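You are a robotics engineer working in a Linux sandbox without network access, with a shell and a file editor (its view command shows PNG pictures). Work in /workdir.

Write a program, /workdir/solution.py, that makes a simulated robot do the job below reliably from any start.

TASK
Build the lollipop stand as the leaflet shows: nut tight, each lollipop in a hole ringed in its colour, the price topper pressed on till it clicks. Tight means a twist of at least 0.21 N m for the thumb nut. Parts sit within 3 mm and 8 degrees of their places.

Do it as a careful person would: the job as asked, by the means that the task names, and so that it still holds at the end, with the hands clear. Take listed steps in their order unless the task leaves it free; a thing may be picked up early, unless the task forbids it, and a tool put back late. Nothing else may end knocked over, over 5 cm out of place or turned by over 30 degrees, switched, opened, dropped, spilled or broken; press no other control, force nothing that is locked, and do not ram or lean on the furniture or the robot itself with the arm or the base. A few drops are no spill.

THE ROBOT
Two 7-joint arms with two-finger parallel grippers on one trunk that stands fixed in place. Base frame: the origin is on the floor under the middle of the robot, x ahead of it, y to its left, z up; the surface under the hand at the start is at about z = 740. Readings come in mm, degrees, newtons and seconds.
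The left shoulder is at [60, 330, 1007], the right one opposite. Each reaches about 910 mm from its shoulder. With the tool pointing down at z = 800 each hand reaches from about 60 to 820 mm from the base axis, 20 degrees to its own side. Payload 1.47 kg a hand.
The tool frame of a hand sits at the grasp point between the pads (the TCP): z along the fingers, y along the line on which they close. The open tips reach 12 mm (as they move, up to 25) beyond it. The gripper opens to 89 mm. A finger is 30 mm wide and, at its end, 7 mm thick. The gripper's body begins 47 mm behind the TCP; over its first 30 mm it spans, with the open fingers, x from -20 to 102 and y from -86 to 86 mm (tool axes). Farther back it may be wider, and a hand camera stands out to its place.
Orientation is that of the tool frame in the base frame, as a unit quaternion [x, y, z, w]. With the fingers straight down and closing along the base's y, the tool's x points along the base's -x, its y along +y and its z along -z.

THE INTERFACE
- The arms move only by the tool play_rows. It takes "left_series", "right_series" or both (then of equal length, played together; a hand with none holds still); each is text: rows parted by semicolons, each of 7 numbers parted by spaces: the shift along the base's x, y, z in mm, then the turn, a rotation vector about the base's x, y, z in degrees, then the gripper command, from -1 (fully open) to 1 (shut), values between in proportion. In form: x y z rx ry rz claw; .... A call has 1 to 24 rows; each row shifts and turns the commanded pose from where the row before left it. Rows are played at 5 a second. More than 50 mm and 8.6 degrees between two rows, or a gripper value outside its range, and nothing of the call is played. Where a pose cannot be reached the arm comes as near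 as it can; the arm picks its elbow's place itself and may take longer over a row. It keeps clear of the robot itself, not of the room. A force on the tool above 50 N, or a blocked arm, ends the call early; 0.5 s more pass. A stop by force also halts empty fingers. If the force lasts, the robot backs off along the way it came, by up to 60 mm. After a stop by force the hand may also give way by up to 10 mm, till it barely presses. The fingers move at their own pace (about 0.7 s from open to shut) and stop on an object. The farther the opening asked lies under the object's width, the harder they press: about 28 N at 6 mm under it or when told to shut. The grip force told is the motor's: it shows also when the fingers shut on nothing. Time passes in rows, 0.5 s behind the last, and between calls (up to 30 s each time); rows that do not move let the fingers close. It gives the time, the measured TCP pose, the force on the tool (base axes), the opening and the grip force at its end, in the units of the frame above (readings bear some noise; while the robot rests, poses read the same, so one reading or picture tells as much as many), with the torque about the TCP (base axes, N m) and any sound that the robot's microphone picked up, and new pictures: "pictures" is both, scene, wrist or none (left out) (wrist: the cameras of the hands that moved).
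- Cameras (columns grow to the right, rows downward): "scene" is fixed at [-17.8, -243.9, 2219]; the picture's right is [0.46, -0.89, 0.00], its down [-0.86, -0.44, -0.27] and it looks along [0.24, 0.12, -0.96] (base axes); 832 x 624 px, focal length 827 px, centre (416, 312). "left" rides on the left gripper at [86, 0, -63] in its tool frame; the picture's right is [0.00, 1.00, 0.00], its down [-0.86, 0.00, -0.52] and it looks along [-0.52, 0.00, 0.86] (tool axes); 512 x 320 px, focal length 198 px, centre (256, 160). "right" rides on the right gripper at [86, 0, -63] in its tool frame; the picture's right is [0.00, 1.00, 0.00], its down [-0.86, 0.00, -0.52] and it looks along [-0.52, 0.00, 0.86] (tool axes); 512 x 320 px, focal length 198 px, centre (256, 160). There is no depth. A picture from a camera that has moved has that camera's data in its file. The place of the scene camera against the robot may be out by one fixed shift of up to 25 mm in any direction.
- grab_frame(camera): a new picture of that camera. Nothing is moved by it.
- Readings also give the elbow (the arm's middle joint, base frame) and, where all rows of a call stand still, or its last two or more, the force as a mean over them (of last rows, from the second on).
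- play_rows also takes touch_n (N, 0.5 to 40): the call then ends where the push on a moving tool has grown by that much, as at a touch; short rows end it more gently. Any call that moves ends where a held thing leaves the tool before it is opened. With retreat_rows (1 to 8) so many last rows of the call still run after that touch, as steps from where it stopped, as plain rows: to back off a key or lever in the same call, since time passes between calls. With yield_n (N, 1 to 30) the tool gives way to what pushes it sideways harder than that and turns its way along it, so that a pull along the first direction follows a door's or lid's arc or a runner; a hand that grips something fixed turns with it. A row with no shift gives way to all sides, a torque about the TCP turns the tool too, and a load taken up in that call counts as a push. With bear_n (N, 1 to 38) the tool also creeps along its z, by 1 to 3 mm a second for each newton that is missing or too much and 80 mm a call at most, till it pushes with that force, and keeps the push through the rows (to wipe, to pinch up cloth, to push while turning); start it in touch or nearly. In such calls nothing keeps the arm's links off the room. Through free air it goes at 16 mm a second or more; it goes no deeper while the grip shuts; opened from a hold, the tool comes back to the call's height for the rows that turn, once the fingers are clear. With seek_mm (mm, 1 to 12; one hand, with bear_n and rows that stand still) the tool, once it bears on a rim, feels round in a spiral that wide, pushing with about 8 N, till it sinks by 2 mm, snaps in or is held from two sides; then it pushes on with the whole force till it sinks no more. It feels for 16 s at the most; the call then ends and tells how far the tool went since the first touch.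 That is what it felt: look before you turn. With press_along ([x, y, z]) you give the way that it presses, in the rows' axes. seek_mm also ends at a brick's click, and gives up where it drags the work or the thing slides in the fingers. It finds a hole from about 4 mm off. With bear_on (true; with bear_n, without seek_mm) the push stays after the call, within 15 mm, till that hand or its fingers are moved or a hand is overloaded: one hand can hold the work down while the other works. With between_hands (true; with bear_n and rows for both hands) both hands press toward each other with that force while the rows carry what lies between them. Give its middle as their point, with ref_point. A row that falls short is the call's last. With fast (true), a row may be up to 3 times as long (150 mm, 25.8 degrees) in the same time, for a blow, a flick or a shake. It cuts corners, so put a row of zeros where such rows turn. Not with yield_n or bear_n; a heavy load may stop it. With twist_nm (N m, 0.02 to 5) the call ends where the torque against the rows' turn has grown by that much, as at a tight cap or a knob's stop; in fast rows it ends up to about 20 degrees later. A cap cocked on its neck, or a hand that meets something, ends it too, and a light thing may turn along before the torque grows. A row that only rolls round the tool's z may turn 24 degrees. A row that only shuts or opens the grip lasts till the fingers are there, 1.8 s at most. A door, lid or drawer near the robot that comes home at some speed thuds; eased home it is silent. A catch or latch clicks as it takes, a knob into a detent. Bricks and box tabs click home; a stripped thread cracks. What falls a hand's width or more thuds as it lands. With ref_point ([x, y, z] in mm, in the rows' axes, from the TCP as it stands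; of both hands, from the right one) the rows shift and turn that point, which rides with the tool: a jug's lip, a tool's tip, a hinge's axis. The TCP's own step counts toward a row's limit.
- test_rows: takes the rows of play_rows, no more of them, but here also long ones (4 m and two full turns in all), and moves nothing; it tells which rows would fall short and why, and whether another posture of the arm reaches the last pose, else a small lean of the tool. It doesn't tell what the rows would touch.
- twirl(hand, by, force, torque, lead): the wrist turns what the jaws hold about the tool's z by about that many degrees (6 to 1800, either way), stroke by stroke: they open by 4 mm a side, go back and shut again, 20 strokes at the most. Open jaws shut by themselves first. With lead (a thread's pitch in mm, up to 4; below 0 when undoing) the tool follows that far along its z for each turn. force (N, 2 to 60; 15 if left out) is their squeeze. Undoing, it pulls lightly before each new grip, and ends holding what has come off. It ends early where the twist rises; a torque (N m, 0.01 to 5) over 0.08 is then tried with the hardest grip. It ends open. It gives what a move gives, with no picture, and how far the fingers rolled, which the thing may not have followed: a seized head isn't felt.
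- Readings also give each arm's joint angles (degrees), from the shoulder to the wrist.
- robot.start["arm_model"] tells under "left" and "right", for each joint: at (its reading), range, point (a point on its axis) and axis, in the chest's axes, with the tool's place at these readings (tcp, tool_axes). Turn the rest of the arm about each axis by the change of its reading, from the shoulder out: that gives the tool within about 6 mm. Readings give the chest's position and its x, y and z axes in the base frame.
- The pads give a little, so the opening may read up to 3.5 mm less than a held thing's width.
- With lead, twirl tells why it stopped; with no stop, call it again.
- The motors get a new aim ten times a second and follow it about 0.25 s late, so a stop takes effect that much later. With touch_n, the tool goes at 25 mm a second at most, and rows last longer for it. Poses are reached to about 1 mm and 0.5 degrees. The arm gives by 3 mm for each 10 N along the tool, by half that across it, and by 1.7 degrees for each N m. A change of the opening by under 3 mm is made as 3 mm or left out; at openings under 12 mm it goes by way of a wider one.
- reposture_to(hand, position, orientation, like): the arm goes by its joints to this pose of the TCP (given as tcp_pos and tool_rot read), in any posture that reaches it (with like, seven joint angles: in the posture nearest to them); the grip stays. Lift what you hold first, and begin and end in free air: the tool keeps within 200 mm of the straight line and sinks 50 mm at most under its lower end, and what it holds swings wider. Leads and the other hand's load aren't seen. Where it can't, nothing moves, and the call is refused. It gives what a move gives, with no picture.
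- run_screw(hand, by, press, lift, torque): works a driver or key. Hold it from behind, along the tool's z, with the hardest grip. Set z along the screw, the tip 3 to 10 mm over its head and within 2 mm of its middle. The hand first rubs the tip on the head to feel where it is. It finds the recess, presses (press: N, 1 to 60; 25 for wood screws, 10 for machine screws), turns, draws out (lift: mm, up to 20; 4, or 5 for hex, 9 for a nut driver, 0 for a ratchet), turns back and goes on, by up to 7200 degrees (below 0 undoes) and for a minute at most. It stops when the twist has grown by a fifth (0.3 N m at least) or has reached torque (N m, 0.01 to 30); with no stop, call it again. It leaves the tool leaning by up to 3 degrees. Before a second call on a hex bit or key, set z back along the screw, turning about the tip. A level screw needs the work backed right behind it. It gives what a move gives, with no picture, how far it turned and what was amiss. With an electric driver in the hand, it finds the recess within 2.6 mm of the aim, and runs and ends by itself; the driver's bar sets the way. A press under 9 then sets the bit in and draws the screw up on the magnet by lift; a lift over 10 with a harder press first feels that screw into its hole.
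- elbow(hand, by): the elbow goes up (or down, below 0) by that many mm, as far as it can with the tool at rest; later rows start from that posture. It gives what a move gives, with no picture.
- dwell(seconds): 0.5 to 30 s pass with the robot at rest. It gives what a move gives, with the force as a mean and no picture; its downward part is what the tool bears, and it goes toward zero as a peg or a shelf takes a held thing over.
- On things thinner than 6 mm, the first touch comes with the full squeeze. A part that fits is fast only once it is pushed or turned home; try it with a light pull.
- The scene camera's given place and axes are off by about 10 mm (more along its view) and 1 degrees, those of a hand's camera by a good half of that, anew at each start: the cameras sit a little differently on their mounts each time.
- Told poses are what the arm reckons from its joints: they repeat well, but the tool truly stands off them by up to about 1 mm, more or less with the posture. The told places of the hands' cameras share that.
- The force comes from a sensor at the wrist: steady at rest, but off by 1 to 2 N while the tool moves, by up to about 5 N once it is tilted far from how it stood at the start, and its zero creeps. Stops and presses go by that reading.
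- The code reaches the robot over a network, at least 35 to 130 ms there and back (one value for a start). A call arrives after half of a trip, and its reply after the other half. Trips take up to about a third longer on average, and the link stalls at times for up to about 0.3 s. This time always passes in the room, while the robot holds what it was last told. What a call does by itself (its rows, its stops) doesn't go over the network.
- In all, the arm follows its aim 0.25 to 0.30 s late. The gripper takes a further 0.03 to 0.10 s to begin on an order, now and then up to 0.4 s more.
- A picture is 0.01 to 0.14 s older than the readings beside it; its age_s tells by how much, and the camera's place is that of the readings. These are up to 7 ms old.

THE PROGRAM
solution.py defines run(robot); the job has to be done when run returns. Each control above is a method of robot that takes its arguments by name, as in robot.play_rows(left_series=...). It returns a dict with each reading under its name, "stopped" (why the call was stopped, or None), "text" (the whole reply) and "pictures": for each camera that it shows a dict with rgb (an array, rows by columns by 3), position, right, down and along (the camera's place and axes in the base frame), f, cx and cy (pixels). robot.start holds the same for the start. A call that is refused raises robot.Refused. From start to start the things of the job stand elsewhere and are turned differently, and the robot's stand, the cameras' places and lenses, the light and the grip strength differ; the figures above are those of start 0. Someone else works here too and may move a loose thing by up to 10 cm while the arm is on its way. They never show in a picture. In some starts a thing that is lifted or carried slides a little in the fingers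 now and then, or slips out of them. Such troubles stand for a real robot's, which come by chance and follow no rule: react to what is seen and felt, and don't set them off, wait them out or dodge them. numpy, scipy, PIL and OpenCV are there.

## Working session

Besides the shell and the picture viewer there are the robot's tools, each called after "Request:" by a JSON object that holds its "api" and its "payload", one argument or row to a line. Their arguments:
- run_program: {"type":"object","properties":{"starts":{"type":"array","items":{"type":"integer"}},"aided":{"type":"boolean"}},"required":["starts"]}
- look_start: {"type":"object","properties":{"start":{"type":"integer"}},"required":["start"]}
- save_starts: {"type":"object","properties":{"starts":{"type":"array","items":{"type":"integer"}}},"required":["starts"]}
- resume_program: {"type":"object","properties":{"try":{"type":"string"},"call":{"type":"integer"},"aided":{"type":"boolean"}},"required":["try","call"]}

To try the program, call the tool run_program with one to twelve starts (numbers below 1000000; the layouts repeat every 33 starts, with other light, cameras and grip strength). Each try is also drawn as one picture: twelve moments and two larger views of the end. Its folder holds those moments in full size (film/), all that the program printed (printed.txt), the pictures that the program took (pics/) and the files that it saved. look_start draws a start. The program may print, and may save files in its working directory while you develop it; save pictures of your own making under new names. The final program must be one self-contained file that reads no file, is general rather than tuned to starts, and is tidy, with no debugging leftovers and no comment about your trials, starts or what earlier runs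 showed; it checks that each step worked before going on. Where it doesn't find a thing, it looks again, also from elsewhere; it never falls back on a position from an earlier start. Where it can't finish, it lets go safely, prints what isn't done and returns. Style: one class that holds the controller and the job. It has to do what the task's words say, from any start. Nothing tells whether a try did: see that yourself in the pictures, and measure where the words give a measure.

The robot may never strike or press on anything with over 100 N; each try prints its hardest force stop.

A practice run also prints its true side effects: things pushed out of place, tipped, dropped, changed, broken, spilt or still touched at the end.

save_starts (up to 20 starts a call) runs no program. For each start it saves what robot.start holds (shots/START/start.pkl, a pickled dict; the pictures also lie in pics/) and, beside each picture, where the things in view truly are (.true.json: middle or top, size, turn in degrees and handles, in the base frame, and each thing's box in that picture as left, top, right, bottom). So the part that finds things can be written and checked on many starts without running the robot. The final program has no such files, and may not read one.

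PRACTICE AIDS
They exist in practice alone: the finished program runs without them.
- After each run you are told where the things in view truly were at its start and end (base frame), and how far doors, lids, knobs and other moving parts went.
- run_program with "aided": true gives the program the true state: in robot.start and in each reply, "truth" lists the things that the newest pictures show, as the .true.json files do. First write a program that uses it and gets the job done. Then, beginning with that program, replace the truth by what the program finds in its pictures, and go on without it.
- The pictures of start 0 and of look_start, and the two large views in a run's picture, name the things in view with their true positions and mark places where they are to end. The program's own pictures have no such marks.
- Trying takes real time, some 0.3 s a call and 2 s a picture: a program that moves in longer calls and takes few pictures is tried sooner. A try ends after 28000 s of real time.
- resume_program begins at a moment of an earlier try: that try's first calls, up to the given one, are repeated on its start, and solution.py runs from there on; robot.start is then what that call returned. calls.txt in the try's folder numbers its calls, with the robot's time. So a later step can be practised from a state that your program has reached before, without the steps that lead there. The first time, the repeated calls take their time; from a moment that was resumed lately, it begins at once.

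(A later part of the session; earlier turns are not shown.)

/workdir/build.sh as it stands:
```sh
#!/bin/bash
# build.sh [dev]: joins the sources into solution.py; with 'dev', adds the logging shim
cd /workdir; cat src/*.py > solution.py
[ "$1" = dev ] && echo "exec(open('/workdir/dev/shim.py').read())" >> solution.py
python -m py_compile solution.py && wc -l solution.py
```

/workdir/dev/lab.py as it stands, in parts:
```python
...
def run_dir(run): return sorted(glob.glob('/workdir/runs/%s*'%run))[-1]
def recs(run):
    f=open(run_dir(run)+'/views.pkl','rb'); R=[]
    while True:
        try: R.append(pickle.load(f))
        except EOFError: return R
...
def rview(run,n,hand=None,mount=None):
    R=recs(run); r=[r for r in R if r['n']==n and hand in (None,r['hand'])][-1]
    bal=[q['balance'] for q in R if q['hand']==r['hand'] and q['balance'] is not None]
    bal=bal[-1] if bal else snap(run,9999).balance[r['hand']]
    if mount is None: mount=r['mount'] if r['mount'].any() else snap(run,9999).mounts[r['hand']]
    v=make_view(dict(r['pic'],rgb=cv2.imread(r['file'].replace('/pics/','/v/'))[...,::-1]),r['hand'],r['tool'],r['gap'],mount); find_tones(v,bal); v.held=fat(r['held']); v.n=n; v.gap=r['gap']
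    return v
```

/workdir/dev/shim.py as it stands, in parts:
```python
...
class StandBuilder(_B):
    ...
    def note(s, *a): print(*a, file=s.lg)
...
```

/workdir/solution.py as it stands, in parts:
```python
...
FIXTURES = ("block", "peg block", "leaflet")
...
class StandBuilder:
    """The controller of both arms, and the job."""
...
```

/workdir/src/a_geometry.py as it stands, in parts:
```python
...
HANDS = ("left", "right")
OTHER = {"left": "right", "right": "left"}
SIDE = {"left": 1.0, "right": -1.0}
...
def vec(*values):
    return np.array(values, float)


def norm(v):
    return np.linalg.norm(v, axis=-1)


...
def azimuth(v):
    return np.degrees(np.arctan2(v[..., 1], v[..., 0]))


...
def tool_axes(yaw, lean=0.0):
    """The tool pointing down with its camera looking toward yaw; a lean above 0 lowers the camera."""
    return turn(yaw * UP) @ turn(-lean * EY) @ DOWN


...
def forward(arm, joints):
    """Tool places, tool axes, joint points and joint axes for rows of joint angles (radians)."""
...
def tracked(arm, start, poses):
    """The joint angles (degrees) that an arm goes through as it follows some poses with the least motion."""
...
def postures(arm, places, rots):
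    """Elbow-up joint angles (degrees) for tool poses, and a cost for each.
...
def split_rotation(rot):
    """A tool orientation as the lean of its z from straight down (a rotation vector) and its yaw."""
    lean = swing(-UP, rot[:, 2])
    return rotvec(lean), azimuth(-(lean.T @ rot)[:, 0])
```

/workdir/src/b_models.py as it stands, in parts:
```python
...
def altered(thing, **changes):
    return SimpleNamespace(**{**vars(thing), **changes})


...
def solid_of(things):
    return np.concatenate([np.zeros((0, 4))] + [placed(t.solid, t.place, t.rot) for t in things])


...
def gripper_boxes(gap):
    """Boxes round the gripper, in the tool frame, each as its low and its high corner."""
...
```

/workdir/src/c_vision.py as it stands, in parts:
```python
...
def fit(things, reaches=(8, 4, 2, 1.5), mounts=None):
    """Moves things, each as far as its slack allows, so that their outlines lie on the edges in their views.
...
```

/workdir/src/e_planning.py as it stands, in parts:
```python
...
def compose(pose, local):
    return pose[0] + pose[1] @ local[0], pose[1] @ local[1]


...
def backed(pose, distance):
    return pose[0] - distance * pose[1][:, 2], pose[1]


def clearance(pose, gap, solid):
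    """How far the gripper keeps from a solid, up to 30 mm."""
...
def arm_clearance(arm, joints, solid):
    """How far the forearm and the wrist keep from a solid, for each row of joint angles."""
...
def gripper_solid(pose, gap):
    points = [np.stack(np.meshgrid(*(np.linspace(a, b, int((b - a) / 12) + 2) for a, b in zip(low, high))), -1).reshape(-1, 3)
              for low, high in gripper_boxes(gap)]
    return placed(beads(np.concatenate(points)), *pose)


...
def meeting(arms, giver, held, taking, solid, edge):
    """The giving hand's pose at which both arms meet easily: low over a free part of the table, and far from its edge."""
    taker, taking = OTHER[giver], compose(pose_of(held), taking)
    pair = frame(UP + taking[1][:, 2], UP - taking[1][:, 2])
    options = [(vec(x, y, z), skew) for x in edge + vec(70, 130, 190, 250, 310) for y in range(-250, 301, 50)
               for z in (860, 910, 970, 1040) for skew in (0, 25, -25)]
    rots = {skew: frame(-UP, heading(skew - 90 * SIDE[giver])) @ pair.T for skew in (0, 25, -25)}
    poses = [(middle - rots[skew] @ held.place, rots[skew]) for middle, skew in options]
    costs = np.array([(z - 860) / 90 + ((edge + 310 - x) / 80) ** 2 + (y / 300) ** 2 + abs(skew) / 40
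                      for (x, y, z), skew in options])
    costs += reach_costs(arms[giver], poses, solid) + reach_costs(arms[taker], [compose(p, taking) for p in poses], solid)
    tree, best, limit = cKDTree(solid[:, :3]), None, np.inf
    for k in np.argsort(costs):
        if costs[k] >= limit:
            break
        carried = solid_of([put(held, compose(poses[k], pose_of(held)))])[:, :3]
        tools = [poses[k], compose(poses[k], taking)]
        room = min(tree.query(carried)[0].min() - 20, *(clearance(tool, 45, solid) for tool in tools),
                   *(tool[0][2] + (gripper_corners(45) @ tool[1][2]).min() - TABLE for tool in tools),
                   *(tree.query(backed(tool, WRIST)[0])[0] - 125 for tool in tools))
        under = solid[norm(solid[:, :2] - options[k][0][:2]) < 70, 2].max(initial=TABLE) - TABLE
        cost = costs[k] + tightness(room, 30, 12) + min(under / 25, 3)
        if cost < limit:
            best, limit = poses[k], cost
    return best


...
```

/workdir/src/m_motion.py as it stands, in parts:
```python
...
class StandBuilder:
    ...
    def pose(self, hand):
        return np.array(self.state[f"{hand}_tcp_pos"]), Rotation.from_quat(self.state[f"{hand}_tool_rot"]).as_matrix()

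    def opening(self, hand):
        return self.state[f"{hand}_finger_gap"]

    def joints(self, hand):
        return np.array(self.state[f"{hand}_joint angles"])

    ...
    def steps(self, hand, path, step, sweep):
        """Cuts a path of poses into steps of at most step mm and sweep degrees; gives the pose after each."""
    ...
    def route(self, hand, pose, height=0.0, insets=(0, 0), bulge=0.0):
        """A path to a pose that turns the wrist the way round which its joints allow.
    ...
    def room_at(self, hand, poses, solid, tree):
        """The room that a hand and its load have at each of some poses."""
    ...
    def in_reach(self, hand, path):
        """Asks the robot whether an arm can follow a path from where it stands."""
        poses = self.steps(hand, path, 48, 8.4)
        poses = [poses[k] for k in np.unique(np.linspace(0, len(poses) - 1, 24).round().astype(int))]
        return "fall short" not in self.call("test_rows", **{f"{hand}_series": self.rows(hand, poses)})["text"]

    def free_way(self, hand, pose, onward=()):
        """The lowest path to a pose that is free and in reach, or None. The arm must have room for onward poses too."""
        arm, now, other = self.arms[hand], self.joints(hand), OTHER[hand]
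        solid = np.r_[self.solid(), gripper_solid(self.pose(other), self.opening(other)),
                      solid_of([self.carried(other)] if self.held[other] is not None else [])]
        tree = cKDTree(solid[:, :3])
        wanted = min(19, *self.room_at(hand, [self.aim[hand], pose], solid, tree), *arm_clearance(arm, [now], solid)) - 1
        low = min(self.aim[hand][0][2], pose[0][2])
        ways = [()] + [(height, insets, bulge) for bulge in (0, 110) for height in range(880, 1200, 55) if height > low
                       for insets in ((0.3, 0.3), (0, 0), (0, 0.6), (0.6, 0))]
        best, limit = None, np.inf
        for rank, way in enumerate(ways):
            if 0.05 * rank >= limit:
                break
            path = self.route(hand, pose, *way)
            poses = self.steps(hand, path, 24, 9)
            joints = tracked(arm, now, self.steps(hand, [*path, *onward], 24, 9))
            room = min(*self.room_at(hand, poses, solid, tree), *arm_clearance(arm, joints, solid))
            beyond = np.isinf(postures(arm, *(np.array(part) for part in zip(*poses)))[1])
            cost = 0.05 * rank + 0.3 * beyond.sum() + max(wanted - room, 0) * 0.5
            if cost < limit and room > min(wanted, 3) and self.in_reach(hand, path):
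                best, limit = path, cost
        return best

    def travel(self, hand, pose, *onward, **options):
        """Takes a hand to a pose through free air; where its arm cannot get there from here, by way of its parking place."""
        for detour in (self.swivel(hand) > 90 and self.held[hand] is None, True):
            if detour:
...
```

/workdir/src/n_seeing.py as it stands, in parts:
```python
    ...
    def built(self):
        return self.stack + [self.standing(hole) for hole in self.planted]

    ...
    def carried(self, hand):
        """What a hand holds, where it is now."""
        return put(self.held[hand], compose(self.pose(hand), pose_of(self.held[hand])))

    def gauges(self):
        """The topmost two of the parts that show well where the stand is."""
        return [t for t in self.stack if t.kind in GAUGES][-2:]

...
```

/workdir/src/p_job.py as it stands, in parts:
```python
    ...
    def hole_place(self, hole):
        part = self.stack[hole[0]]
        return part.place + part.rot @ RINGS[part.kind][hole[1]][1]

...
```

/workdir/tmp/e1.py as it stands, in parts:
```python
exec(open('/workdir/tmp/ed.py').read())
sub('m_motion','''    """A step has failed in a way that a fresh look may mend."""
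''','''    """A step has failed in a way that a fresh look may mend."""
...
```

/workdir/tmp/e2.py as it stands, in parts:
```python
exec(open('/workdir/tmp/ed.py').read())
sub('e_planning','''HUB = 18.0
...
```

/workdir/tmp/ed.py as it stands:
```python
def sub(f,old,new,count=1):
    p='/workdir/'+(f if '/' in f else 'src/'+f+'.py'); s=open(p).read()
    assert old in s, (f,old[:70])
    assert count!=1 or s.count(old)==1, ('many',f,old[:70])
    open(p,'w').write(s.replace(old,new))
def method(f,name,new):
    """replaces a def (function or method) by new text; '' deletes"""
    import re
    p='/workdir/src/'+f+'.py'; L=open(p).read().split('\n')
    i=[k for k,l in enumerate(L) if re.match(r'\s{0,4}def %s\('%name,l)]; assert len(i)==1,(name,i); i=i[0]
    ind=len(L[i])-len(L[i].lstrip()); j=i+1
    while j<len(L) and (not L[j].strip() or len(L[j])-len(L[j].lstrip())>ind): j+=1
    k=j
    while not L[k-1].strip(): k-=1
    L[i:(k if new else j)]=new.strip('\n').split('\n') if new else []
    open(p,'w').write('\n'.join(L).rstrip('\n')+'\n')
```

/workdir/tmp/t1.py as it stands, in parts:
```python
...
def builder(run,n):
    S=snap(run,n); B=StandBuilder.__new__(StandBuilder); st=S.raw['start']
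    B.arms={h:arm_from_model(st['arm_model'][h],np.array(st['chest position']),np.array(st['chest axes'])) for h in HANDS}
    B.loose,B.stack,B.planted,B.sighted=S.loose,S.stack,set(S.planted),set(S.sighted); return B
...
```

```bash
cd /workdir && cat > tmp/t30.py <<'E'
exec(open('/workdir/tmp/t1.py').read())
run='050_start139'; B=builder(run,280)
g=B.gauges()
for r in recs(run):
    if 120<=r['n']<=280:
        v=rview(run,r['n'],r['hand'])
        for t in g:
            s=fit([altered(t,views=[v])],(12,8,4,2,1.5))
            if s.sighted>30: print(r['n'],r['hand'],t.kind,(s.place-t.place).round(1),'yaw %.1f'%(azimuth(s.rot[:,0])-azimuth(t.rot[:,0])),'s%.2f'%s.support,s.sighted)
E
python tmp/t30.py; ./lg 050_start139 140 272
```

```text
120 left large tier [ 0.2 -0.6  0. ] yaw 0.4 s0.56 236
120 left small tier [-0.1 -1.2  0. ] yaw 0.1 s0.57 156
122 left large tier [-0.1 -0.7  0. ] yaw 0.3 s0.96 71
132 left large tier [ 0.1 -0.2  0. ] yaw 0.3 s0.56 236
132 left small tier [-0.5 -1.   0. ] yaw 0.1 s0.54 153
140 left large tier [ 0.2 -0.1  0. ] yaw 0.3 s0.59 236
140 left small tier [-0.2 -0.9  0. ] yaw 0.2 s0.56 156
151 left large tier [1.2 0.3 0. ] yaw 0.4 s0.51 236
151 left small tier [ 0.9 -0.   0. ] yaw -0.0 s0.56 152
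161 left large tier [0.9 0.2 0. ] yaw 0.3 s0.56 236
161 left small tier [ 0.5 -0.1  0. ] yaw 0.1 s0.47 156
177 left large tier [-4.9 -8.3  0. ] yaw 10.0 s0.13 236
177 left small tier [-0.5  0.9 -0. ] yaw 0.0 s0.04 135
187 left large tier [ 0.1 -0.8  0. ] yaw 0.4 s0.72 181
187 left small tier [-0.4 -1.4  0. ] yaw -0.1 s0.16 45
187 left large tier [ 0.1 -0.8  0. ] yaw 0.4 s0.72 181
187 left small tier [-0.4 -1.4  0. ] yaw -0.1 s0.16 45
188 left large tier [-0.1 -1.   0. ] yaw 0.4 s0.67 179
188 left small tier [-0.5 -2.1  0. ] yaw -0.4 s0.30 47
188 left large tier [-0.1 -1.   0. ] yaw 0.4 s0.67 179
188 left small tier [-0.5 -2.1  0. ] yaw -0.4 s0.30 47
194 left large tier [ 0.1 -1.   0. ] yaw 0.4 s0.61 178
194 left small tier [-0.3 -1.8  0. ] yaw 0.2 s0.49 70
210 left large tier [ 2.2 -1.   0. ] yaw 1.6 s0.14 236
210 left small tier [-0.2  0.4 -0. ] yaw 0.0 s0.02 135
221 left large tier [ 0.6 -8.8  0. ] yaw 1.2 s0.70 181
221 left small tier [-0.6 -9.   0. ] yaw -0.9 s0.34 58
221 left large tier [ 0.6 -8.8  0. ] yaw 1.2 s0.70 181
221 left small tier [-0.6 -9.   0. ] yaw -0.9 s0.34 58
222 left large tier [ 0.4 -8.8  0. ] yaw 1.1 s0.70 181
222 left small tier [-0.3 -8.9 -0. ] yaw -0.2 s0.27 41
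222 left large tier [ 0.4 -8.8  0. ] yaw 1.1 s0.70 181
222 left small tier [-0.3 -8.9 -0. ] yaw -0.2 s0.27 41
229 left large tier [ 0.4 -8.8  0. ] yaw 1.1 s0.66 177
229 left small tier [ 0.3 -9.   0. ] yaw 0.8 s0.55 71
260 left large tier [ -1.5 -13.3   0. ] yaw 1.3 s0.54 236
260 left small tier [ -1.7 -13.8   0. ] yaw 1.4 s0.27 156
272 left large tier [-0.8 -8.7  0. ] yaw 1.2 s0.69 181
272 left small tier [-0.  0.  0.] yaw -0.0 s0.00 47
272 left large tier [-0.8 -8.7  0. ] yaw 1.2 s0.69 181
272 left small tier [-0.  0.  0.] yaw -0.0 s0.00 47
273 left large tier [-0.7 -8.8  0. ] yaw 1.2 s0.72 181
273 left small tier [-1.5 -9.3 -0. ] yaw 0.2 s0.33 46
273 left large tier [-0.7 -8.8  0. ] yaw 1.2 s0.72 181
273 left small tier [-1.5 -9.3 -0. ] yaw 0.2 s0.33 46
280 left large tier [-0.9 -8.6  0. ] yaw 1.2 s0.62 178
280 left small tier [-1.7 -8.8  0. ] yaw 1.0 s0.59 70
 140 253.4 r4 [pic] l [493.3,8.1,961.2] g50.0 F[0.3,0.2,0.2] 
## check_stand left @140
 => check_stand small tier[494.1 8.3 842. ] yaw55.3 s0.00 cpu0.0
# thread nut 149 (0) @140
## sight_stand left @140
 => sight_stand foot[494.1 8.3 740. ] yaw55.5 s0.97 (large tier[494.1 8.3 778. ] yaw55.3 s0.00,small tier[494.1 8.3 842. ] yaw55.3 s0.00) [ 4.2 -4.8 -6.4 -0.4 -0.6 -0.3] cpu0.0
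## pick nut[ 268.5 -151.7 740. ] yaw-0.0 s0.70 grasp(left [ 268.5 -151.7 769.3] lean[0. 0. 0.] yaw50 o50 w29.7 c0.4) @140
 143 258.4 r19 [pic] l [268.1,-154.0,843.7] g50.0 F[0.3,0.0,0.0] 
 144 259.2 r1 l [268.5,-154.2,801.3] g50.0 F[0.3,0.3,0.8] 
 145 261.2 r7 touch_n=5 l [268.8,-152.6,768.1] g50.0 F[-0.2,0.1,0.3] 
 146 262.5 r1 l [268.9,-152.7,768.4] g30.0 F[0.3,0.1,0.2] 
 147 263.5 r2 l [268.4,-152.2,780.8] g30.0 F[0.2,-0.2,0.4] 
 148 264.7 r3 l [268.6,-152.5,843.5] g30.0 F[0.3,-0.4,-0.2] 
 => pick ['nut[-0.5 0. 28.4] yaw-129.9 s0.74'] cpu0.4
 151 267.7 r10 [pic] l [494.0,5.9,958.6] g30.0 F[-0.1,0.0,0.3] 
## check_stand left @151
 => check_stand small tier[494.1 8.3 842. ] yaw55.3 s0.00 cpu0.0
## lower left 149 -0.0 @151
 152 268.8 r2 l [493.7,5.3,947.1] g30.0 F[0.1,0.1,0.1] 
 153 269.8 r2 l [493.6,7.0,946.9] g30.0 F[-0.2,0.1,-0.3] 
 154 270.8 r2 l [494.4,7.7,947.1] g30.0 F[-0.3,0.0,-0.1] 
 155 272.6 r6 touch_n=4 l [494.1,8.0,935.6] g30.0 F[0.0,0.2,-0.2] 
 156 273.6 r2 touch_n=4 l [494.5,7.8,930.4] g30.0 F[0.2,-0.1,0.1] 
 157 275.1 r9 touch_n=4 l [494.8,8.2,924.9] g30.0 F[0.2,-0.2,0.6] T
 => lower ['nut[-0.5 0. 28.4] yaw-129.9 s0.74'] cpu0.0
## screw left @157
 158 337.1 twirl r0 by=1080 force=20 torque=0.3 lead=1.25 l [494.5,7.5,921.9] g44.8 F[-0.1,-0.1,0.2] fingers rolled: 960.0 | strokes: 6
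 159 399.7 twirl r0 by=1080 force=20 torque=0.3 lead=1.25 l [494.4,7.8,918.7] g44.8 F[-0.2,0.3,0.8] fingers rolled: 910.0 | strokes: 6
 160 433.8 twirl r0 by=1080 force=20 torque=0.3 lead=1.25 l [494.8,9.2,918.0] g44.4 F[-0.3,0.3,0.0] fingers rolled: 309.0 | strokes: 4 | stopped: the twist at the wrist rose to the torque as
 => screw [] cpu0.1
 161 435.0 r3 [pic] l [494.4,8.8,961.3] g44.4 F[-0.5,-0.1,-0.3] 
## check_stand left @161
 => check_stand small tier[494.1 8.3 842. ] yaw55.3 s0.00 cpu0.0
# plant red @161
## pick red[ 669. -343. 752.5] az39 el-7 s0.58 grasp(right [ 702.1 -316.2 766.5] lean[0. 0. 0.] yaw-141 o26 w4.0 c0.3) @161
 163 441.1 r18 l [308.8,560.5,1040.2] g44.4 F[-0.2,-0.3,0.3] 
 165 444.4 r13 [pic] r [702.8,-315.6,842.4] g44.4 F[-0.1,-0.2,-1.1] 
 166 445.4 r1 r [703.0,-315.8,842.7] g26.4 F[0.1,-0.3,-0.8] 
 167 447.1 r1 r [703.4,-315.2,800.6] g26.4 F[0.3,-0.2,-0.7] 
 168 449.9 r7 touch_n=5 r [701.7,-316.5,767.4] g26.4 F[0.3,-0.5,-0.5] 
 169 451.1 r1 r [701.6,-316.4,767.2] g4.0 F[0.3,-0.5,-0.5] 
 170 452.1 r2 r [701.6,-316.7,779.5] g4.0 F[0.4,-0.4,-1.0] 
 171 453.3 r3 r [701.7,-316.6,841.7] g4.0 F[0.3,-0.3,-1.1] 
 => pick ['red[-42.2 -0. 14.5] az-0 el8 s0.78'] cpu0.2
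## hand_over right 0 pose([ 0. 0. -15.] lean[0. 0. 0.] yaw-0) @171
 173 460.3 r24 r [534.4,259.0,965.2] g4.0 F[0.4,-0.9,-1.7] 
 174 461.6 r3 r [534.2,258.4,843.0] g4.0 F[0.7,-1.0,-1.7] 
 176 464.9 r9 l [533.5,339.2,905.0] g44.4 F[-0.6,0.1,0.0] 
 177 465.9 r2 [pic] l [533.4,339.2,905.0] g44.4 F[-0.4,0.2,0.1] r [534.9,258.1,843.9] g4.0 F[0.5,-0.9,-1.4] 
 178 467.6 r1 l [535.2,336.1,899.1] g44.4 F[-0.3,0.1,0.0] 
 179 469.8 r8 touch_n=4 l [534.5,312.8,872.9] g44.4 F[-0.1,0.3,-0.1] 
 180 471.6 r1 l [535.1,312.8,873.3] g24.8 F[0.7,0.2,0.1] 
 181 472.6 r1 r [534.8,258.2,843.9] g26.0 F[0.7,-1.0,-1.6] 
 182 474.0 r4 r [534.9,218.5,888.4] g26.0 F[0.7,-1.2,-1.3] 
 185 479.7 r22 r [310.5,-560.4,1040.7] g26.0 F[0.6,0.0,-1.1] 
 => hand_over ['red[ 0. 0. 15.] az0 el90 s0.78'] cpu1.8
 187 482.0 r8 [pic] l [539.0,73.1,922.9] g24.8 F[-0.8,0.1,-0.3] 
## aim_stick left [539.4 73.7 794. ] [[ 0.5 0.9 0. ]
 [ 0.9 -0.5 0. ]
 [ 0. 0. -1. ]] @187
 188 483.3 r3 [pic] l [526.9,75.5,910.9] g24.8 F[-0.3,0.5,0.4] 
 => aim_stick hole [539.4 73.7 794. ] tip [ -2.2 -0.5 100.5] head [ 0.1 -0. 18. ] cpu0.1
 189 484.4 r2 l [538.1,72.7,909.4] g24.8 F[-0.7,-0.1,0.5] 
 190 485.4 r2 l [538.2,72.8,903.2] g24.8 F[-0.3,-0.1,0.2] 
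 191 486.4 r2 l [539.1,72.5,902.9] g24.8 F[-0.1,-0.1,-0.3] 
 192 489.3 r11 touch_n=3 l [539.1,72.5,882.7] g24.8 F[-0.3,0.0,0.0] T
 193 490.3 r1 l [539.1,72.6,882.7] g38.0 F[-0.5,-0.1,0.1] 
 194 491.7 r4 [pic] l [539.0,72.8,927.7] g38.0 F[-0.3,0.1,0.1] 
# plant red @194
## pick red[ 263.3 -221.4 752.5] az-27 el-7 s0.76 grasp(right [ 301.3 -240.8 766.5] lean[0. 0. 0.] yaw153 o26 w4.0 c1.9) @194
 196 497.1 r13 l [309.4,559.9,1039.3] g38.0 F[-0.3,0.1,0.1] 
 198 499.9 r10 [pic] r [300.8,-240.8,841.8] g44.0 F[0.3,-0.2,-0.7] 
 199 500.9 r1 r [300.8,-240.9,841.9] g26.0 F[0.3,-0.3,-0.7] 
 200 501.7 r1 r [301.4,-240.8,799.2] g26.0 F[0.4,-0.5,-0.8] 
 201 503.7 r7 touch_n=5 r [301.2,-240.8,766.6] g26.0 F[0.7,-0.5,-0.7] 
 202 504.9 r1 r [301.3,-240.8,766.7] g4.0 F[0.5,-0.3,-0.7] 
 203 505.9 r2 r [301.4,-241.0,778.8] g4.0 F[0.2,-0.4,-1.2] 
 204 507.2 r3 r [301.1,-241.0,841.8] g4.0 F[0.4,-0.4,-0.9] 
 => pick ['red[-42.7 0. 13.9] az-0 el8 s0.78'] cpu0.1
## hand_over right 0 pose([ 0. 0. -15.] lean[0. 0. 0.] yaw-0) @204
 207 513.2 r21 r [535.1,258.5,842.7] g4.0 F[0.9,-0.7,-1.6] 
 209 516.5 r9 l [532.1,340.9,904.6] g45.2 F[-0.3,0.1,-0.2] 
 210 518.4 r2 [pic] l [533.0,339.8,904.7] g45.2 F[-0.2,0.2,0.0] r [535.2,258.3,842.5] g4.0 F[1.0,-0.9,-1.5] 
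 211 519.3 r1 l [534.0,337.0,898.3] g45.2 F[0.2,0.1,-0.1] 
 212 521.3 r7 touch_n=4 l [535.1,314.2,872.1] g45.2 F[0.0,-0.4,-0.2] 
 213 522.5 r1 l [535.0,314.7,872.2] g24.8 F[1.9,-0.6,-0.2] 
 214 523.5 r1 r [535.2,258.2,842.7] g26.0 F[0.9,-0.8,-1.2] 
 215 524.9 r4 r [535.1,218.8,887.2] g26.0 F[0.4,-0.7,-1.6] 
 217 529.9 r20 r [311.0,-561.0,1039.7] g26.0 F[0.4,-0.1,-0.9] 
 => hand_over ['red[ 0. 0. 15.] az0 el90 s0.78'] cpu1.2
 220 536.2 r24 l [469.6,39.4,1044.9] g24.8 F[-0.4,-0.1,-0.3] 
 221 539.0 r11 [pic] l [445.4,-57.2,920.2] g24.8 F[-0.1,0.1,-0.1] 
## aim_stick left [450.4 -67.2 794. ] [[-0.5 -0.9 0. ]
 [-0.9 0.5 0. ]
 [ 0. 0. -1. ]] @221
 222 540.1 r2 [pic] l [451.7,-60.0,908.9] g24.8 F[-0.2,0.0,-0.2] 
 => aim_stick hole [450.4 -67.2 794. ] tip [-3.3 0.1 99.4] head [ 0.1 0. 17. ] cpu0.1
 223 541.0 r1 l [448.0,-66.5,905.7] g24.8 F[-0.2,0.2,-0.2] 
 224 542.0 r2 l [448.2,-66.6,899.3] g24.8 F[-0.3,-0.1,0.2] 
 225 543.0 r2 l [449.8,-66.4,899.8] g24.8 F[-0.3,0.1,0.2] 
 226 544.0 r2 l [450.7,-66.6,899.6] g24.8 F[-0.4,0.1,0.2] 
 227 546.5 r11 touch_n=3 l [450.7,-66.9,882.5] g24.8 F[-0.5,0.2,0.2] T
 228 547.5 r1 l [450.7,-66.9,882.4] g38.0 F[-0.4,0.2,0.2] 
 229 548.9 r4 [pic] l [450.5,-66.8,927.2] g38.0 F[-0.4,-0.2,0.1] 
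# plant red @229
## relocate red[ 545.6 -214. 752.5] az-110 el-7 s0.67 (left,right) @229
### pick red[ 545.6 -214. 752.5] az-110 el-7 s0.67 grasp(right [ 545.6 -214. 767.5] lean[0. 0. 0.] yaw-95 o38 w25.0 c3.7) @229
 232 558.1 r20 l [306.6,558.3,1039.3] g38.0 F[-0.6,0.0,0.1] 
 234 562.0 r16 [pic] r [546.7,-213.9,841.4] g44.0 F[0.7,-0.4,-0.5] 
 235 563.1 r1 r [546.5,-214.2,841.4] g38.0 F[0.5,-0.4,-1.0] 
 236 564.0 r1 r [544.6,-214.0,797.7] g38.0 F[0.7,-0.3,-1.4] 
 237 566.4 r7 touch_n=5 r [544.2,-213.4,769.2] g38.0 F[0.4,-0.3,-0.3] T
 238 567.6 r1 r [544.3,-213.5,770.0] g24.8 F[0.6,-0.2,1.5] 
 239 568.6 r2 r [543.9,-213.8,781.2] g24.8 F[0.6,-0.4,-1.2] 
 240 569.8 r3 r [543.2,-213.9,844.3] g24.8 F[0.6,-0.4,-1.1] 
 => pick ['red[-0.5 0. 17.5] az-165 el7 s0.72'] cpu0.5
### lay_down right (left,right) @240
 243 574.2 r14 r [403.5,157.7,844.4] g24.8 F[0.7,-0.6,-1.1] 
 244 575.4 r3 r [403.9,157.6,784.4] g24.8 F[1.0,-0.4,-0.7] 
 245 577.4 r7 touch_n=2.5 r [403.8,157.6,769.8] g24.8 F[0.7,-0.2,-0.9] T
 246 578.4 r1 r [403.8,157.6,769.8] g43.2 F[0.7,-0.3,-1.0] 
 247 579.6 r3 r [403.7,156.9,844.7] g43.2 F[0.6,-1.1,-1.5] 
 => lay_down [] cpu0.7
 => relocate [] cpu3.2
## pick red[403.5 157.9 752.5] az145 el-7 s0.72 grasp(right [368.5 182.3 766.5] lean[0. 0. 0.] yaw145 o26 w4.0 c0.3) @247
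 249 581.8 r3 [pic] r [369.4,182.1,841.6] g43.2 F[1.0,-0.5,-0.5] 
 250 582.8 r1 r [368.9,182.8,841.2] g26.0 F[1.1,-0.6,-0.9] 
 251 584.5 r1 r [369.0,181.8,798.9] g26.0 F[0.7,-0.7,-1.0] 
 252 587.3 r7 touch_n=5 r [366.9,180.4,765.8] g26.0 F[0.7,-0.2,-0.9] 
 253 588.5 r1 r [366.9,180.4,765.9] g4.0 F[0.7,-0.2,-1.0] 
 254 589.5 r2 r [367.6,180.1,778.2] g4.0 F[0.6,-0.5,-1.2] 
 255 590.7 r3 r [367.4,180.5,841.2] g4.0 F[1.2,-0.6,-1.3] 
 => pick ['red[42.9 -0. 13.6] az180 el7 s0.67'] cpu0.1
## hand_over right 0 pose([ 0. 0. -15.] lean[0. 0. 0.] yaw-0) @255
 257 595.1 r17 r [535.9,158.6,893.0] g4.0 F[1.0,-0.6,-1.5] 
 259 597.7 r9 l [533.3,236.2,956.7] g45.2 F[0.0,-0.3,0.2] 
 260 599.5 r2 [pic] l [532.7,237.2,956.4] g45.2 F[-0.4,0.2,0.1] r [535.8,158.4,892.7] g4.0 F[1.3,-0.9,-1.6] 
 261 600.3 r1 l [532.9,232.7,948.7] g45.2 F[-0.6,-0.1,0.1] 
 262 602.3 r7 touch_n=4 l [536.3,210.2,922.8] g45.2 F[-0.3,0.7,-0.5] 
 263 604.1 r1 l [536.5,210.0,922.8] g24.8 F[0.2,0.5,-0.1] 
 264 605.1 r1 r [536.2,158.3,892.8] g26.0 F[1.0,-0.8,-1.5] 
 265 606.5 r3 r [535.3,119.2,936.8] g26.0 F[1.2,-0.6,-1.4] 
 266 607.9 elbow r0 by=300 r [536.1,118.9,937.5] g26.0 F[1.1,-0.7,-1.5] right hand out of reach, approached as far as the arm can: row 1
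 269 613.0 r17 r [311.4,-560.4,1040.9] g26.0 F[0.8,-0.2,-1.0] 
 => hand_over ['red[ 0. 0. 15.] az0 el90 s0.67'] cpu0.6
 272 618.2 r21 [pic] l [555.6,-37.7,921.1] g24.8 F[-0.4,0.3,-0.2] 
## aim_stick left [560.2 -44.7 794. ] [[ 0.9 -0.5 0. ]
 [-0.5 -0.9 0. ]
 [ 0. 0. -1. ]] @272
```

```bash
cd /workdir && python - <<'E'
import cv2,numpy as np
a,b=[cv2.imread(f'runs/050_start139/v/{n}.png') for n in ('177_left','210_left')]
c,d=[cv2.imread(f'runs/050_start139/v/{n}.png') for n in ('194_left','221_left')]
ims=[cv2.resize(x,None,fx=1.5,fy=1.5,interpolation=cv2.INTER_CUBIC) for x in (a,b,c,d)]
cv2.imwrite('tmp/a.png',np.vstack([np.hstack(ims[:2]),np.hstack(ims[2:])]))
E
sed -n '/^ *19[4-7] /p;/^ *20[5-7] /p;/^ *21[4-9] /p;/^ *22[01] /p' runs/050_start139/log.txt | cut -c1-250; sed -n '/^ *19[4-7]/p;/^ *21[5-9]/p;/^ *22[01]/p' runs/050_start139/calls.txt | cut -c1-1500
```

```text
   194  491.7  r4  [pic] l [539.0,72.8,927.7] g38.0 F[-0.3,0.1,0.1] J[17,16,14,104,-6,61,93] e1274 
   196  497.1  r13   l [309.4,559.9,1039.3] g38.0 F[-0.3,0.1,0.1] J[-8,-31,-27,130,-14,78,6] e1282 
   207  513.2  r21   r [535.1,258.5,842.7] g4.0 F[0.9,-0.7,-1.6] J[29,52,25,79,24,26,111] e1152 
   214  523.5  r1   r [535.2,258.2,842.7] g26.0 F[0.9,-0.8,-1.2] J[30,51,25,79,24,26,111] e1153 
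   215  524.9  r4   r [535.1,218.8,887.2] g26.0 F[0.4,-0.7,-1.6] J[24,42,27,88,27,28,109] e1194 
   217  529.9  r20   r [311.0,-561.0,1039.7] g26.0 F[0.4,-0.1,-0.9] J[-22,-28,-17,131,-8,77,0] e1288 
   220  536.2  r24   l [469.6,39.4,1044.9] g24.8 F[-0.4,-0.1,-0.3] J[26,-1,5,107,10,68,-37] e1301 
   221  539.0  r11  [pic] l [445.4,-57.2,920.2] g24.8 F[-0.1,0.1,-0.1] J[37,17,9,103,-3,60,-73] e1272 
194 491.7 s play_rows
195 493.1 s test_rows
196 497.1 s play_rows
197 497.2 s test_rows
215 524.9 s play_rows
216 525.2 s test_rows
217 529.9 s play_rows
218 530.5 s test_rows
219 530.8 s test_rows
220 536.2 s play_rows
221 539.0 s play_rows
```

View /workdir/tmp/a.png

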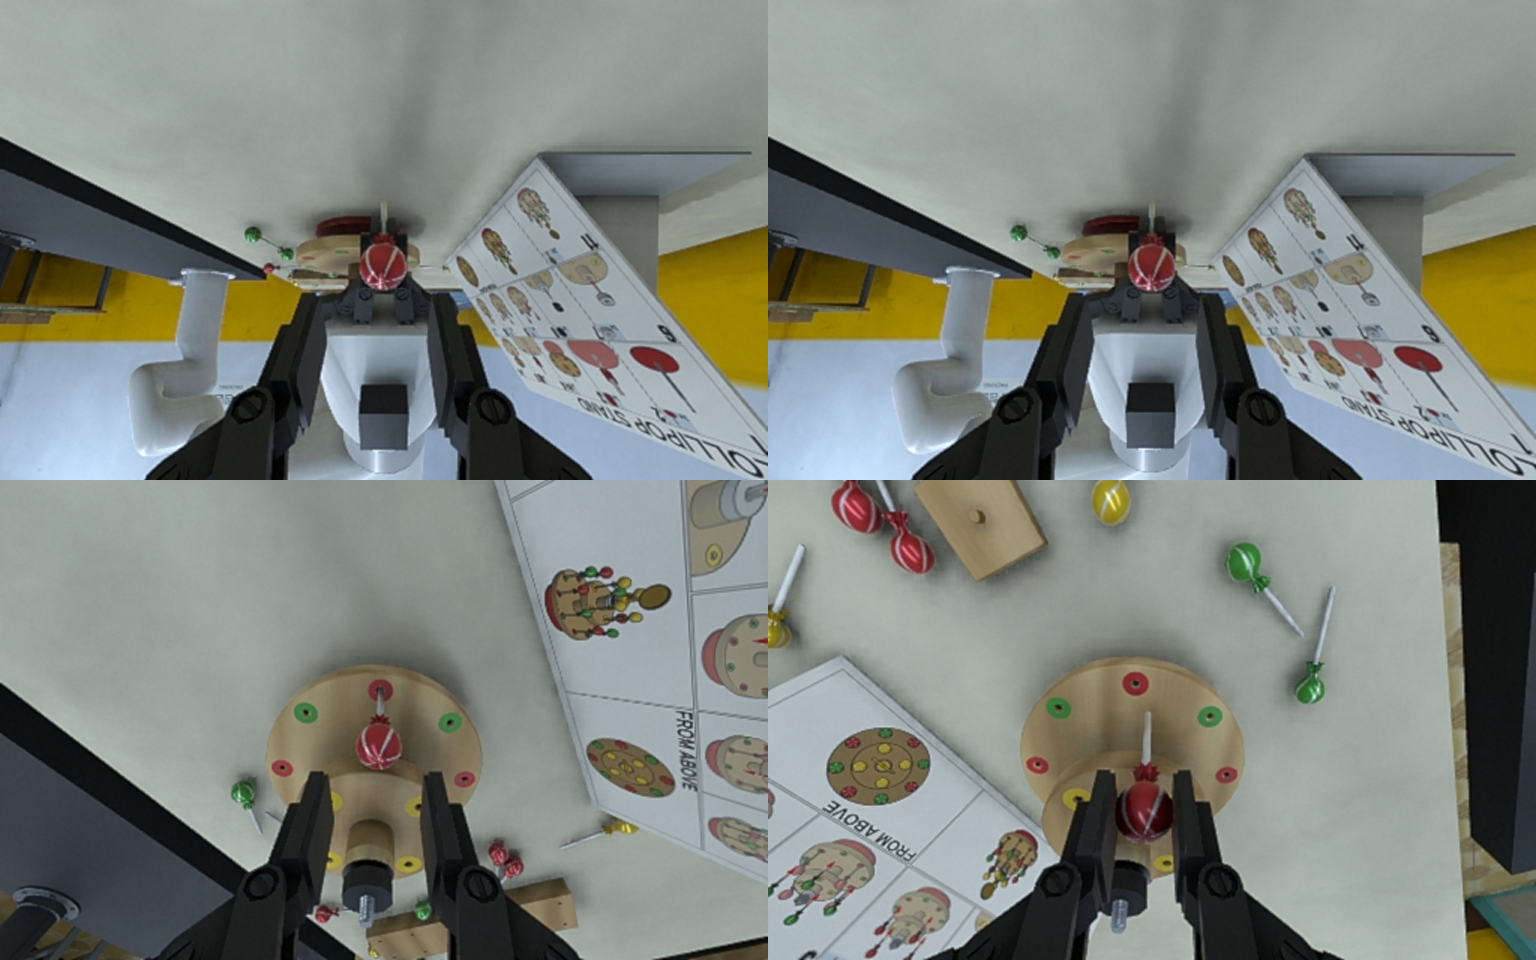

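```bash
cd /workdir && cat > tmp/t31.py <<'E'
exec(open('/workdir/tmp/t1.py').read())
run='050_start139'; B=builder(run,229)
B.planted={h for h in B.planted if B.hole_place(h)[1]>0}
def setstate(hand,J,place,gap):
    p,r,_,_=forward(B.arms[hand],np.radians([J]))
    B.state[f'{hand}_tcp_pos']=place; B.state[f'{hand}_tool_rot']=Rotation.from_matrix(r[0]).as_quat(); B.state[f'{hand}_finger_gap']=gap; B.state[f'{hand}_joint angles']=J
    B.aim[hand]=B.pose(hand); B.gap[hand]=gap
B.state={};B.aim={};B.gap={};B.held=dict.fromkeys(HANDS); B.in_reach=lambda h,p:True
J=[int(x) for x in [l for l in open(run_dir(run)+'/log.txt') if l.strip().startswith('213 ')][0].split('J[')[1].split(']')[0].split(',')]
setstate('right',[24,42,27,88,27,28,109],[535.1,218.8,887.2],26)
setstate('left',J,[535.0,314.7,872.2],24.8)
hand='right'; pose=vec(310, 560 * SIDE[hand], 1040), tool_axes(180 + 35 * SIDE[hand])
path=B.free_way(hand,pose); poses=B.steps(hand,path,48,8.4); print(len(poses))
solid=B.solid(); stand=solid[norm(solid[:,:2]-B.stack[0].place[:2])<110]
js=tracked(B.arms[hand],B.joints(hand),poses); ac=arm_clearance(B.arms[hand],js,stand)
for p,a in zip(poses,ac): print(p[0].round(),split_rotation(p[1])[0].round(),round(split_rotation(p[1])[1]),'room %.0f arm %.0f'%(clearance(p,26,stand),a))
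E
python tmp/t31.py
```

```text
20
[535. 219. 935.] [41.  0.  0.] 90 room 30 arm 108
[523. 178. 935.] [39.  0.  0.] 93 room 30 arm 123
[511. 137. 935.] [36.  0.  0.] 96 room 7 arm 129
[500.  96. 935.] [34.  0.  0.] 99 room 25 arm 134
[488.  55. 935.] [32.  0.  0.] 102 room 29 arm 145
[476.  14. 935.] [30.  0.  0.] 105 room 1 arm 162
[464. -27. 935.] [28.  0.  0.] 107 room 15 arm 188
[452. -68. 943.] [26.  0.  0.] 110 room 30 arm 217
[ 440. -109.  952.] [24.  0.  0.] 113 room 30 arm 248
[ 428. -150.  960.] [21.  0.  0.] 116 room 30 arm 279
[ 417. -191.  968.] [19.  0.  0.] 119 room 30 arm 312
[ 405. -232.  976.] [17.  0.  0.] 122 room 30 arm 346
[ 393. -273.  984.] [15.  0.  0.] 125 room 30 arm 379
[ 381. -314.  992.] [13.  0.  0.] 128 room 30 arm 412
[ 369. -355. 1000.] [11.  0.  0.] 131 room 30 arm 445
[ 357. -396. 1008.] [9. 0. 0.] 133 room 30 arm 477
[ 346. -437. 1016.] [6. 0. 0.] 136 room 30 arm 510
[ 334. -478. 1024.] [4. 0. 0.] 139 room 30 arm 541
[ 322. -519. 1032.] [2. 0. 0.] 142 room 30 arm 566
[ 310. -560. 1040.] [ 0. -0.  0.] 145 room 30 arm 589
```

```bash
cd /workdir && cat >> tmp/t31.py <<'E'
other='left'
solid = np.r_[B.solid(), gripper_solid(B.pose(other), B.opening(other))]
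tree=cKDTree(solid[:,:3])
print('ends',B.room_at(hand,[B.aim[hand],pose],solid,tree),arm_clearance(B.arms[hand],[B.joints(hand)],solid))
print('start vs own',B.room_at(hand,[B.aim[hand]],B.solid(),tree), 'vs other',B.room_at(hand,[B.aim[hand]],gripper_solid(B.pose(other), B.opening(other)),tree))
P=B.steps(hand,path,24,9); print(B.room_at(hand,P,solid,tree).round())
for t in B.loose:
    c=clearance(B.aim[hand],26,solid_of([t]))
    if c<30: print(t.kind,c)
E
python tmp/t31.py | tail -7
```

```text
[ 346. -437. 1016.] [6. 0. 0.] 136 room 30 arm 510
[ 334. -478. 1024.] [4. 0. 0.] 139 room 30 arm 541
[ 322. -519. 1032.] [2. 0. 0.] 142 room 30 arm 566
[ 310. -560. 1040.] [ 0. -0.  0.] 145 room 30 arm 589
ends [-0.73 30.  ] [63.06]
start vs own [-0.73] vs other [30.]
[15. 30. 30. 30. 15.  7. 13. 25. 30. 29. 15.  1.  0. 15. 30. 30. 30. 30. 30. 30. 30. 30. 30. 30. 30. 30. 30. 30. 30. 30. 30. 30. 30. 30. 30. 30. 30. 30. 30. 30.]
```

```bash
cd /workdir && cat >> tmp/t31.py <<'E'
S=B.solid(); pose=B.aim[hand]
local=(S[:,:3]-pose[0])@pose[1]; low,high=gripper_boxes(26).transpose(1,0,2)
d=norm(np.maximum(np.maximum(low-local[:,None],local[:,None]-high),0))-S[:,3:]
i,j=np.unravel_index(d.argmin(),d.shape); print(S[i],local[i],low[j],high[j])
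for b in (0,-20,-40,-60): print(b,clearance(backed(pose,b),26,S))
E
python tmp/t31.py | tail -5; grep -n "def tightness" -A8 src/*.py; grep -n "def reach_costs" -A22 src/e_planning.py; grep -n "backed(" src/*.py
```

```text
[539.65  74.14 863.99  12.5 ] [124.77  -4.2  -76.82] [ 71. -18. -97.] [113.  18. -60.]
0 -0.7278482481166009
-20 -0.7278482481165867
-40 10.551754512630925
-60 24.225951500170424
src/e_planning.py:74:def tightness(room, wanted=8.0, least=1.5):
src/e_planning.py-75-    """The cost of having only so much room."""
src/e_planning.py-76-    return np.where(room < least, np.inf, 6 * (np.maximum(wanted - room, 0) / wanted) ** 2)
src/e_planning.py-77-
src/e_planning.py-78-
src/e_planning.py-79-def reach_costs(arm, poses, solid, lift=0.0):
src/e_planning.py-80-    """What it costs an arm to take each of some poses, and to stand that much higher."""
src/e_planning.py-81-    places, rots = (np.array(part) for part in zip(*poses))
src/e_planning.py-82-    joints, costs = postures(arm, places, rots)
79:def reach_costs(arm, poses, solid, lift=0.0):
80-    """What it costs an arm to take each of some poses, and to stand that much higher."""
81-    places, rots = (np.array(part) for part in zip(*poses))
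82-    joints, costs = postures(arm, places, rots)
83-    able = np.flatnonzero(np.isfinite(costs))
84-    if len(able):
85-        costs[able] += tightness(arm_clearance(arm, joints[able], solid), 30, 5)
86-        if lift:
87-            costs[able] = np.maximum(costs[able], postures(arm, places[able] + lift * UP, rots[able])[1])
88-    return costs
89-
90-
91-def descent_room(pose, opening, width, solid):
92-    """The least room that the gripper has as it comes straight down to a pose and closes."""
93-    solid = solid[norm(solid[:, :2] - pose[0][:2]) < 300]
94-    room = min(clearance(pose, gap, solid) for gap in (opening, (opening + width) / 2, width))
95-    for height in (8, 18, 30, 50, 75, 110, 150):
96-        if room > 0 and pose[0][2] + height < solid[:, 2].max(initial=0) + 60:
97-            room = min(room, clearance(raised(pose, height), opening, solid))
98-    return room
99-
100-
101-def shying(pose, grasp, thing, others):
src/e_planning.py:32:def backed(pose, distance):
src/e_planning.py:285:    return min(clearance(backed(taking, distance), 45, first) for distance in (0, 30))
src/e_planning.py:307:                   *(tree.query(backed(tool, WRIST)[0])[0] - 125 for tool in tools))
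src/o_handling.py:144:        self.travel(taker, backed(compose(expected, taking), standoff), compose(expected, taking))
src/o_handling.py:153:        self.move(taker, backed(pose, standoff - 10))
src/o_handling.py:157:            self.move(taker, backed(self.aim[taker], standoff))
src/o_handling.py:161:        self.move(giver, backed(self.aim[giver], 60), step=20)
```

```bash
cd /workdir && python - <<'E'
exec(open('/workdir/tmp/ed.py').read())
sub('e_planning','''        tools = [poses[k], compose(poses[k], taking)]
''','''        tools = [backed(tool, way) for tool in (poses[k], compose(poses[k], taking)) for way in (0, 30, 60)]
''')
method('m_motion','free_way','''    def free_way(self, hand, pose, onward=()):
        """The lowest path to a pose that is free and in reach, or None. The arm must have room for onward poses too.

        Where an end lies tight, the path is to widen its berth as it leaves that end."""
        arm, now, other = self.arms[hand], self.joints(hand), OTHER[hand]
        solid = np.r_[self.solid(), gripper_solid(self.pose(other), self.opening(other)),
                      solid_of([self.carried(other)] if self.held[other] is not None else [])]
        tree, ends = cKDTree(solid[:, :3]), np.array([self.aim[hand][0], pose[0]])
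        berths = np.minimum(self.room_at(hand, [self.aim[hand], pose], solid, tree), arm_clearance(arm, [now], solid)) - 1
        ways = [()] + [(height, insets, bulge) for bulge in (0, 110) for height in range(880, 1200, 55) if height > ends[:, 2].min()
                       for insets in ((0.3, 0.3), (0, 0), (0, 0.6), (0.6, 0))]
        best, limit = None, np.inf
        for rank, way in enumerate(ways):
            if 0.05 * rank >= limit:
                break
            path = self.route(hand, pose, *way)
            poses = self.steps(hand, path, 24, 9)
            places, rots = (np.array(part) for part in zip(*poses))
            room = self.room_at(hand, poses, solid, tree)
            arm_room = arm_clearance(arm, tracked(arm, now, self.steps(hand, [*path, *onward], 24, 9)), solid)
            room = np.minimum(room, [*arm_room[:len(poses) - 1], arm_room[len(poses) - 1:].min()])
            wanted = np.minimum((berths + norm(places[:, None] - ends) / 4).min(1), 18)
            cost = 0.05 * rank + 0.3 * np.isinf(postures(arm, places, rots)[1]).sum() + 0.5 * norm(np.maximum(wanted - room, 0))
            if cost < limit and room.min() > min(*berths, 3) and self.in_reach(hand, path):
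                best, limit = path, cost
        return best
''')
E
python tmp/t31.py | head -30; grep -n "^def norm" -A4 src/a_geometry.py
```

```text
22
[535. 219. 921.] [41.  0.  0.] 90 room 23 arm 95
[535. 219. 956.] [41.  0.  0.] 90 room 30 arm 128
[535. 219. 990.] [41.  0.  0.] 90 room 30 arm 160
[523. 178. 990.] [39.  0.  0.] 93 room 30 arm 174
[511. 137. 990.] [36.  0.  0.] 96 room 30 arm 183
[500.  96. 990.] [34.  0.  0.] 99 room 30 arm 188
[488.  55. 990.] [32.  0.  0.] 102 room 30 arm 198
[476.  14. 990.] [30.  0.  0.] 105 room 30 arm 212
[464. -27. 990.] [28.  0.  0.] 107 room 30 arm 231
[452. -68. 990.] [26.  0.  0.] 110 room 30 arm 256
[ 440. -109.  990.] [24.  0.  0.] 113 room 30 arm 278
[ 428. -150.  990.] [21.  0.  0.] 116 room 30 arm 302
[ 417. -191.  990.] [19.  0.  0.] 119 room 30 arm 328
[ 405. -232.  990.] [17.  0.  0.] 122 room 30 arm 355
[ 393. -273.  990.] [15.  0.  0.] 125 room 30 arm 383
[ 381. -314.  992.] [13.  0.  0.] 128 room 30 arm 412
[ 369. -355. 1000.] [11.  0.  0.] 131 room 30 arm 445
[ 357. -396. 1008.] [9. 0. 0.] 133 room 30 arm 477
[ 346. -437. 1016.] [6. 0. 0.] 136 room 30 arm 510
[ 334. -478. 1024.] [4. 0. 0.] 139 room 30 arm 543
[ 322. -519. 1032.] [2. 0. 0.] 142 room 30 arm 567
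[ 310. -560. 1040.] [ 0. -0.  0.] 145 room 30 arm 591
ends [-0.73 30.  ] [63.06]
start vs own [-0.73] vs other [30.]
[13. 30. 30. 30. 30. 30. 30. 30. 30. 30. 30. 30. 30. 30. 30. 30. 30. 30. 30. 30. 30. 30. 30. 30. 30. 30. 30. 30. 30. 30. 30. 30. 30. 30. 30. 30. 30. 30. 30. 30. 30. 30.
 30.]
[539.65  74.14 863.99  12.5 ] [124.77  -4.2  -76.82] [ 71. -18. -97.] [113.  18. -60.]
0 -0.7278482481166009
-20 -0.7278482481165867
29:def norm(v):
30-    return np.linalg.norm(v, axis=-1)
31-
32-
33-def unit(v):
```

```bash
cd /workdir && ls dev; cat > dev/patch.py <<'E'
_play = StandBuilder.play
def _watch(s, paths, *a, **k):
    import inspect
    if s.stack:
        things = [(t.kind + ('*' if i >= len(s.loose) else ''), solid_of([t])) for i, t in enumerate(s.loose + s.built()) if i >= len(s.loose) or t.kind in FIXTURES]
        names = np.concatenate([[n] * len(b) for n, b in things]); solid = np.concatenate([b for n, b in things])
        who = [f.function for f in inspect.stack(0)[1:8] if f.function not in ('move', 'shift', 'g', 'grip', 'settle')][:2]
        for h, path in paths.items():
            poses = s.steps(h, path, 14, 6)
            if len(poses) < 2: continue
            room = [clearance(p, s.opening(h), solid) for p in poses]
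            i = int(np.argmin(room))
            if room[i] < 8:
                n = min(set(names), key=lambda n: clearance(poses[i], s.opening(h), solid[names == n]))
                s.note('TIGHT', s.n + 1, '/'.join(who), h, n, '%.1f' % room[i], f'{i + 1}/{len(poses)}', 'ends %.1f %.1f' % (clearance(s.aim[h], s.opening(h), solid), room[-1]))
    return _play(s, paths, *a, **k)
StandBuilder.play = _watch
E
cp -r src bak/src_051 && ./build.sh dev && python -c "
import ast;ast.parse(open('solution.py').read())" && tail -1 solution.py; grep -n "def built" -A8 src/n_seeing.py; grep -n "def solid" -A6 src/n_seeing.py
```

```text
__pycache__
base.py
exp.py
kin.py
lab.py
old_motion.py
plan.py
resume.txt
shim.py
vis.py
2279 solution.py
exec(open('/workdir/dev/shim.py').read())
16:    def built(self):
17-        return self.stack + [self.standing(hole) for hole in self.planted]
18-
19-    def solid(self, without=None):
20-        return solid_of([t for t in self.loose + self.built() if t is not without])
21-
22-    def carried(self, hand):
23-        """What a hand holds, where it is now."""
24-        return put(self.held[hand], compose(self.pose(hand), pose_of(self.held[hand])))
19:    def solid(self, without=None):
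20-        return solid_of([t for t in self.loose + self.built() if t is not without])
21-
22-    def carried(self, hand):
23-        """What a hand holds, where it is now."""
24-        return put(self.held[hand], compose(self.pose(hand), pose_of(self.held[hand])))
25-
```

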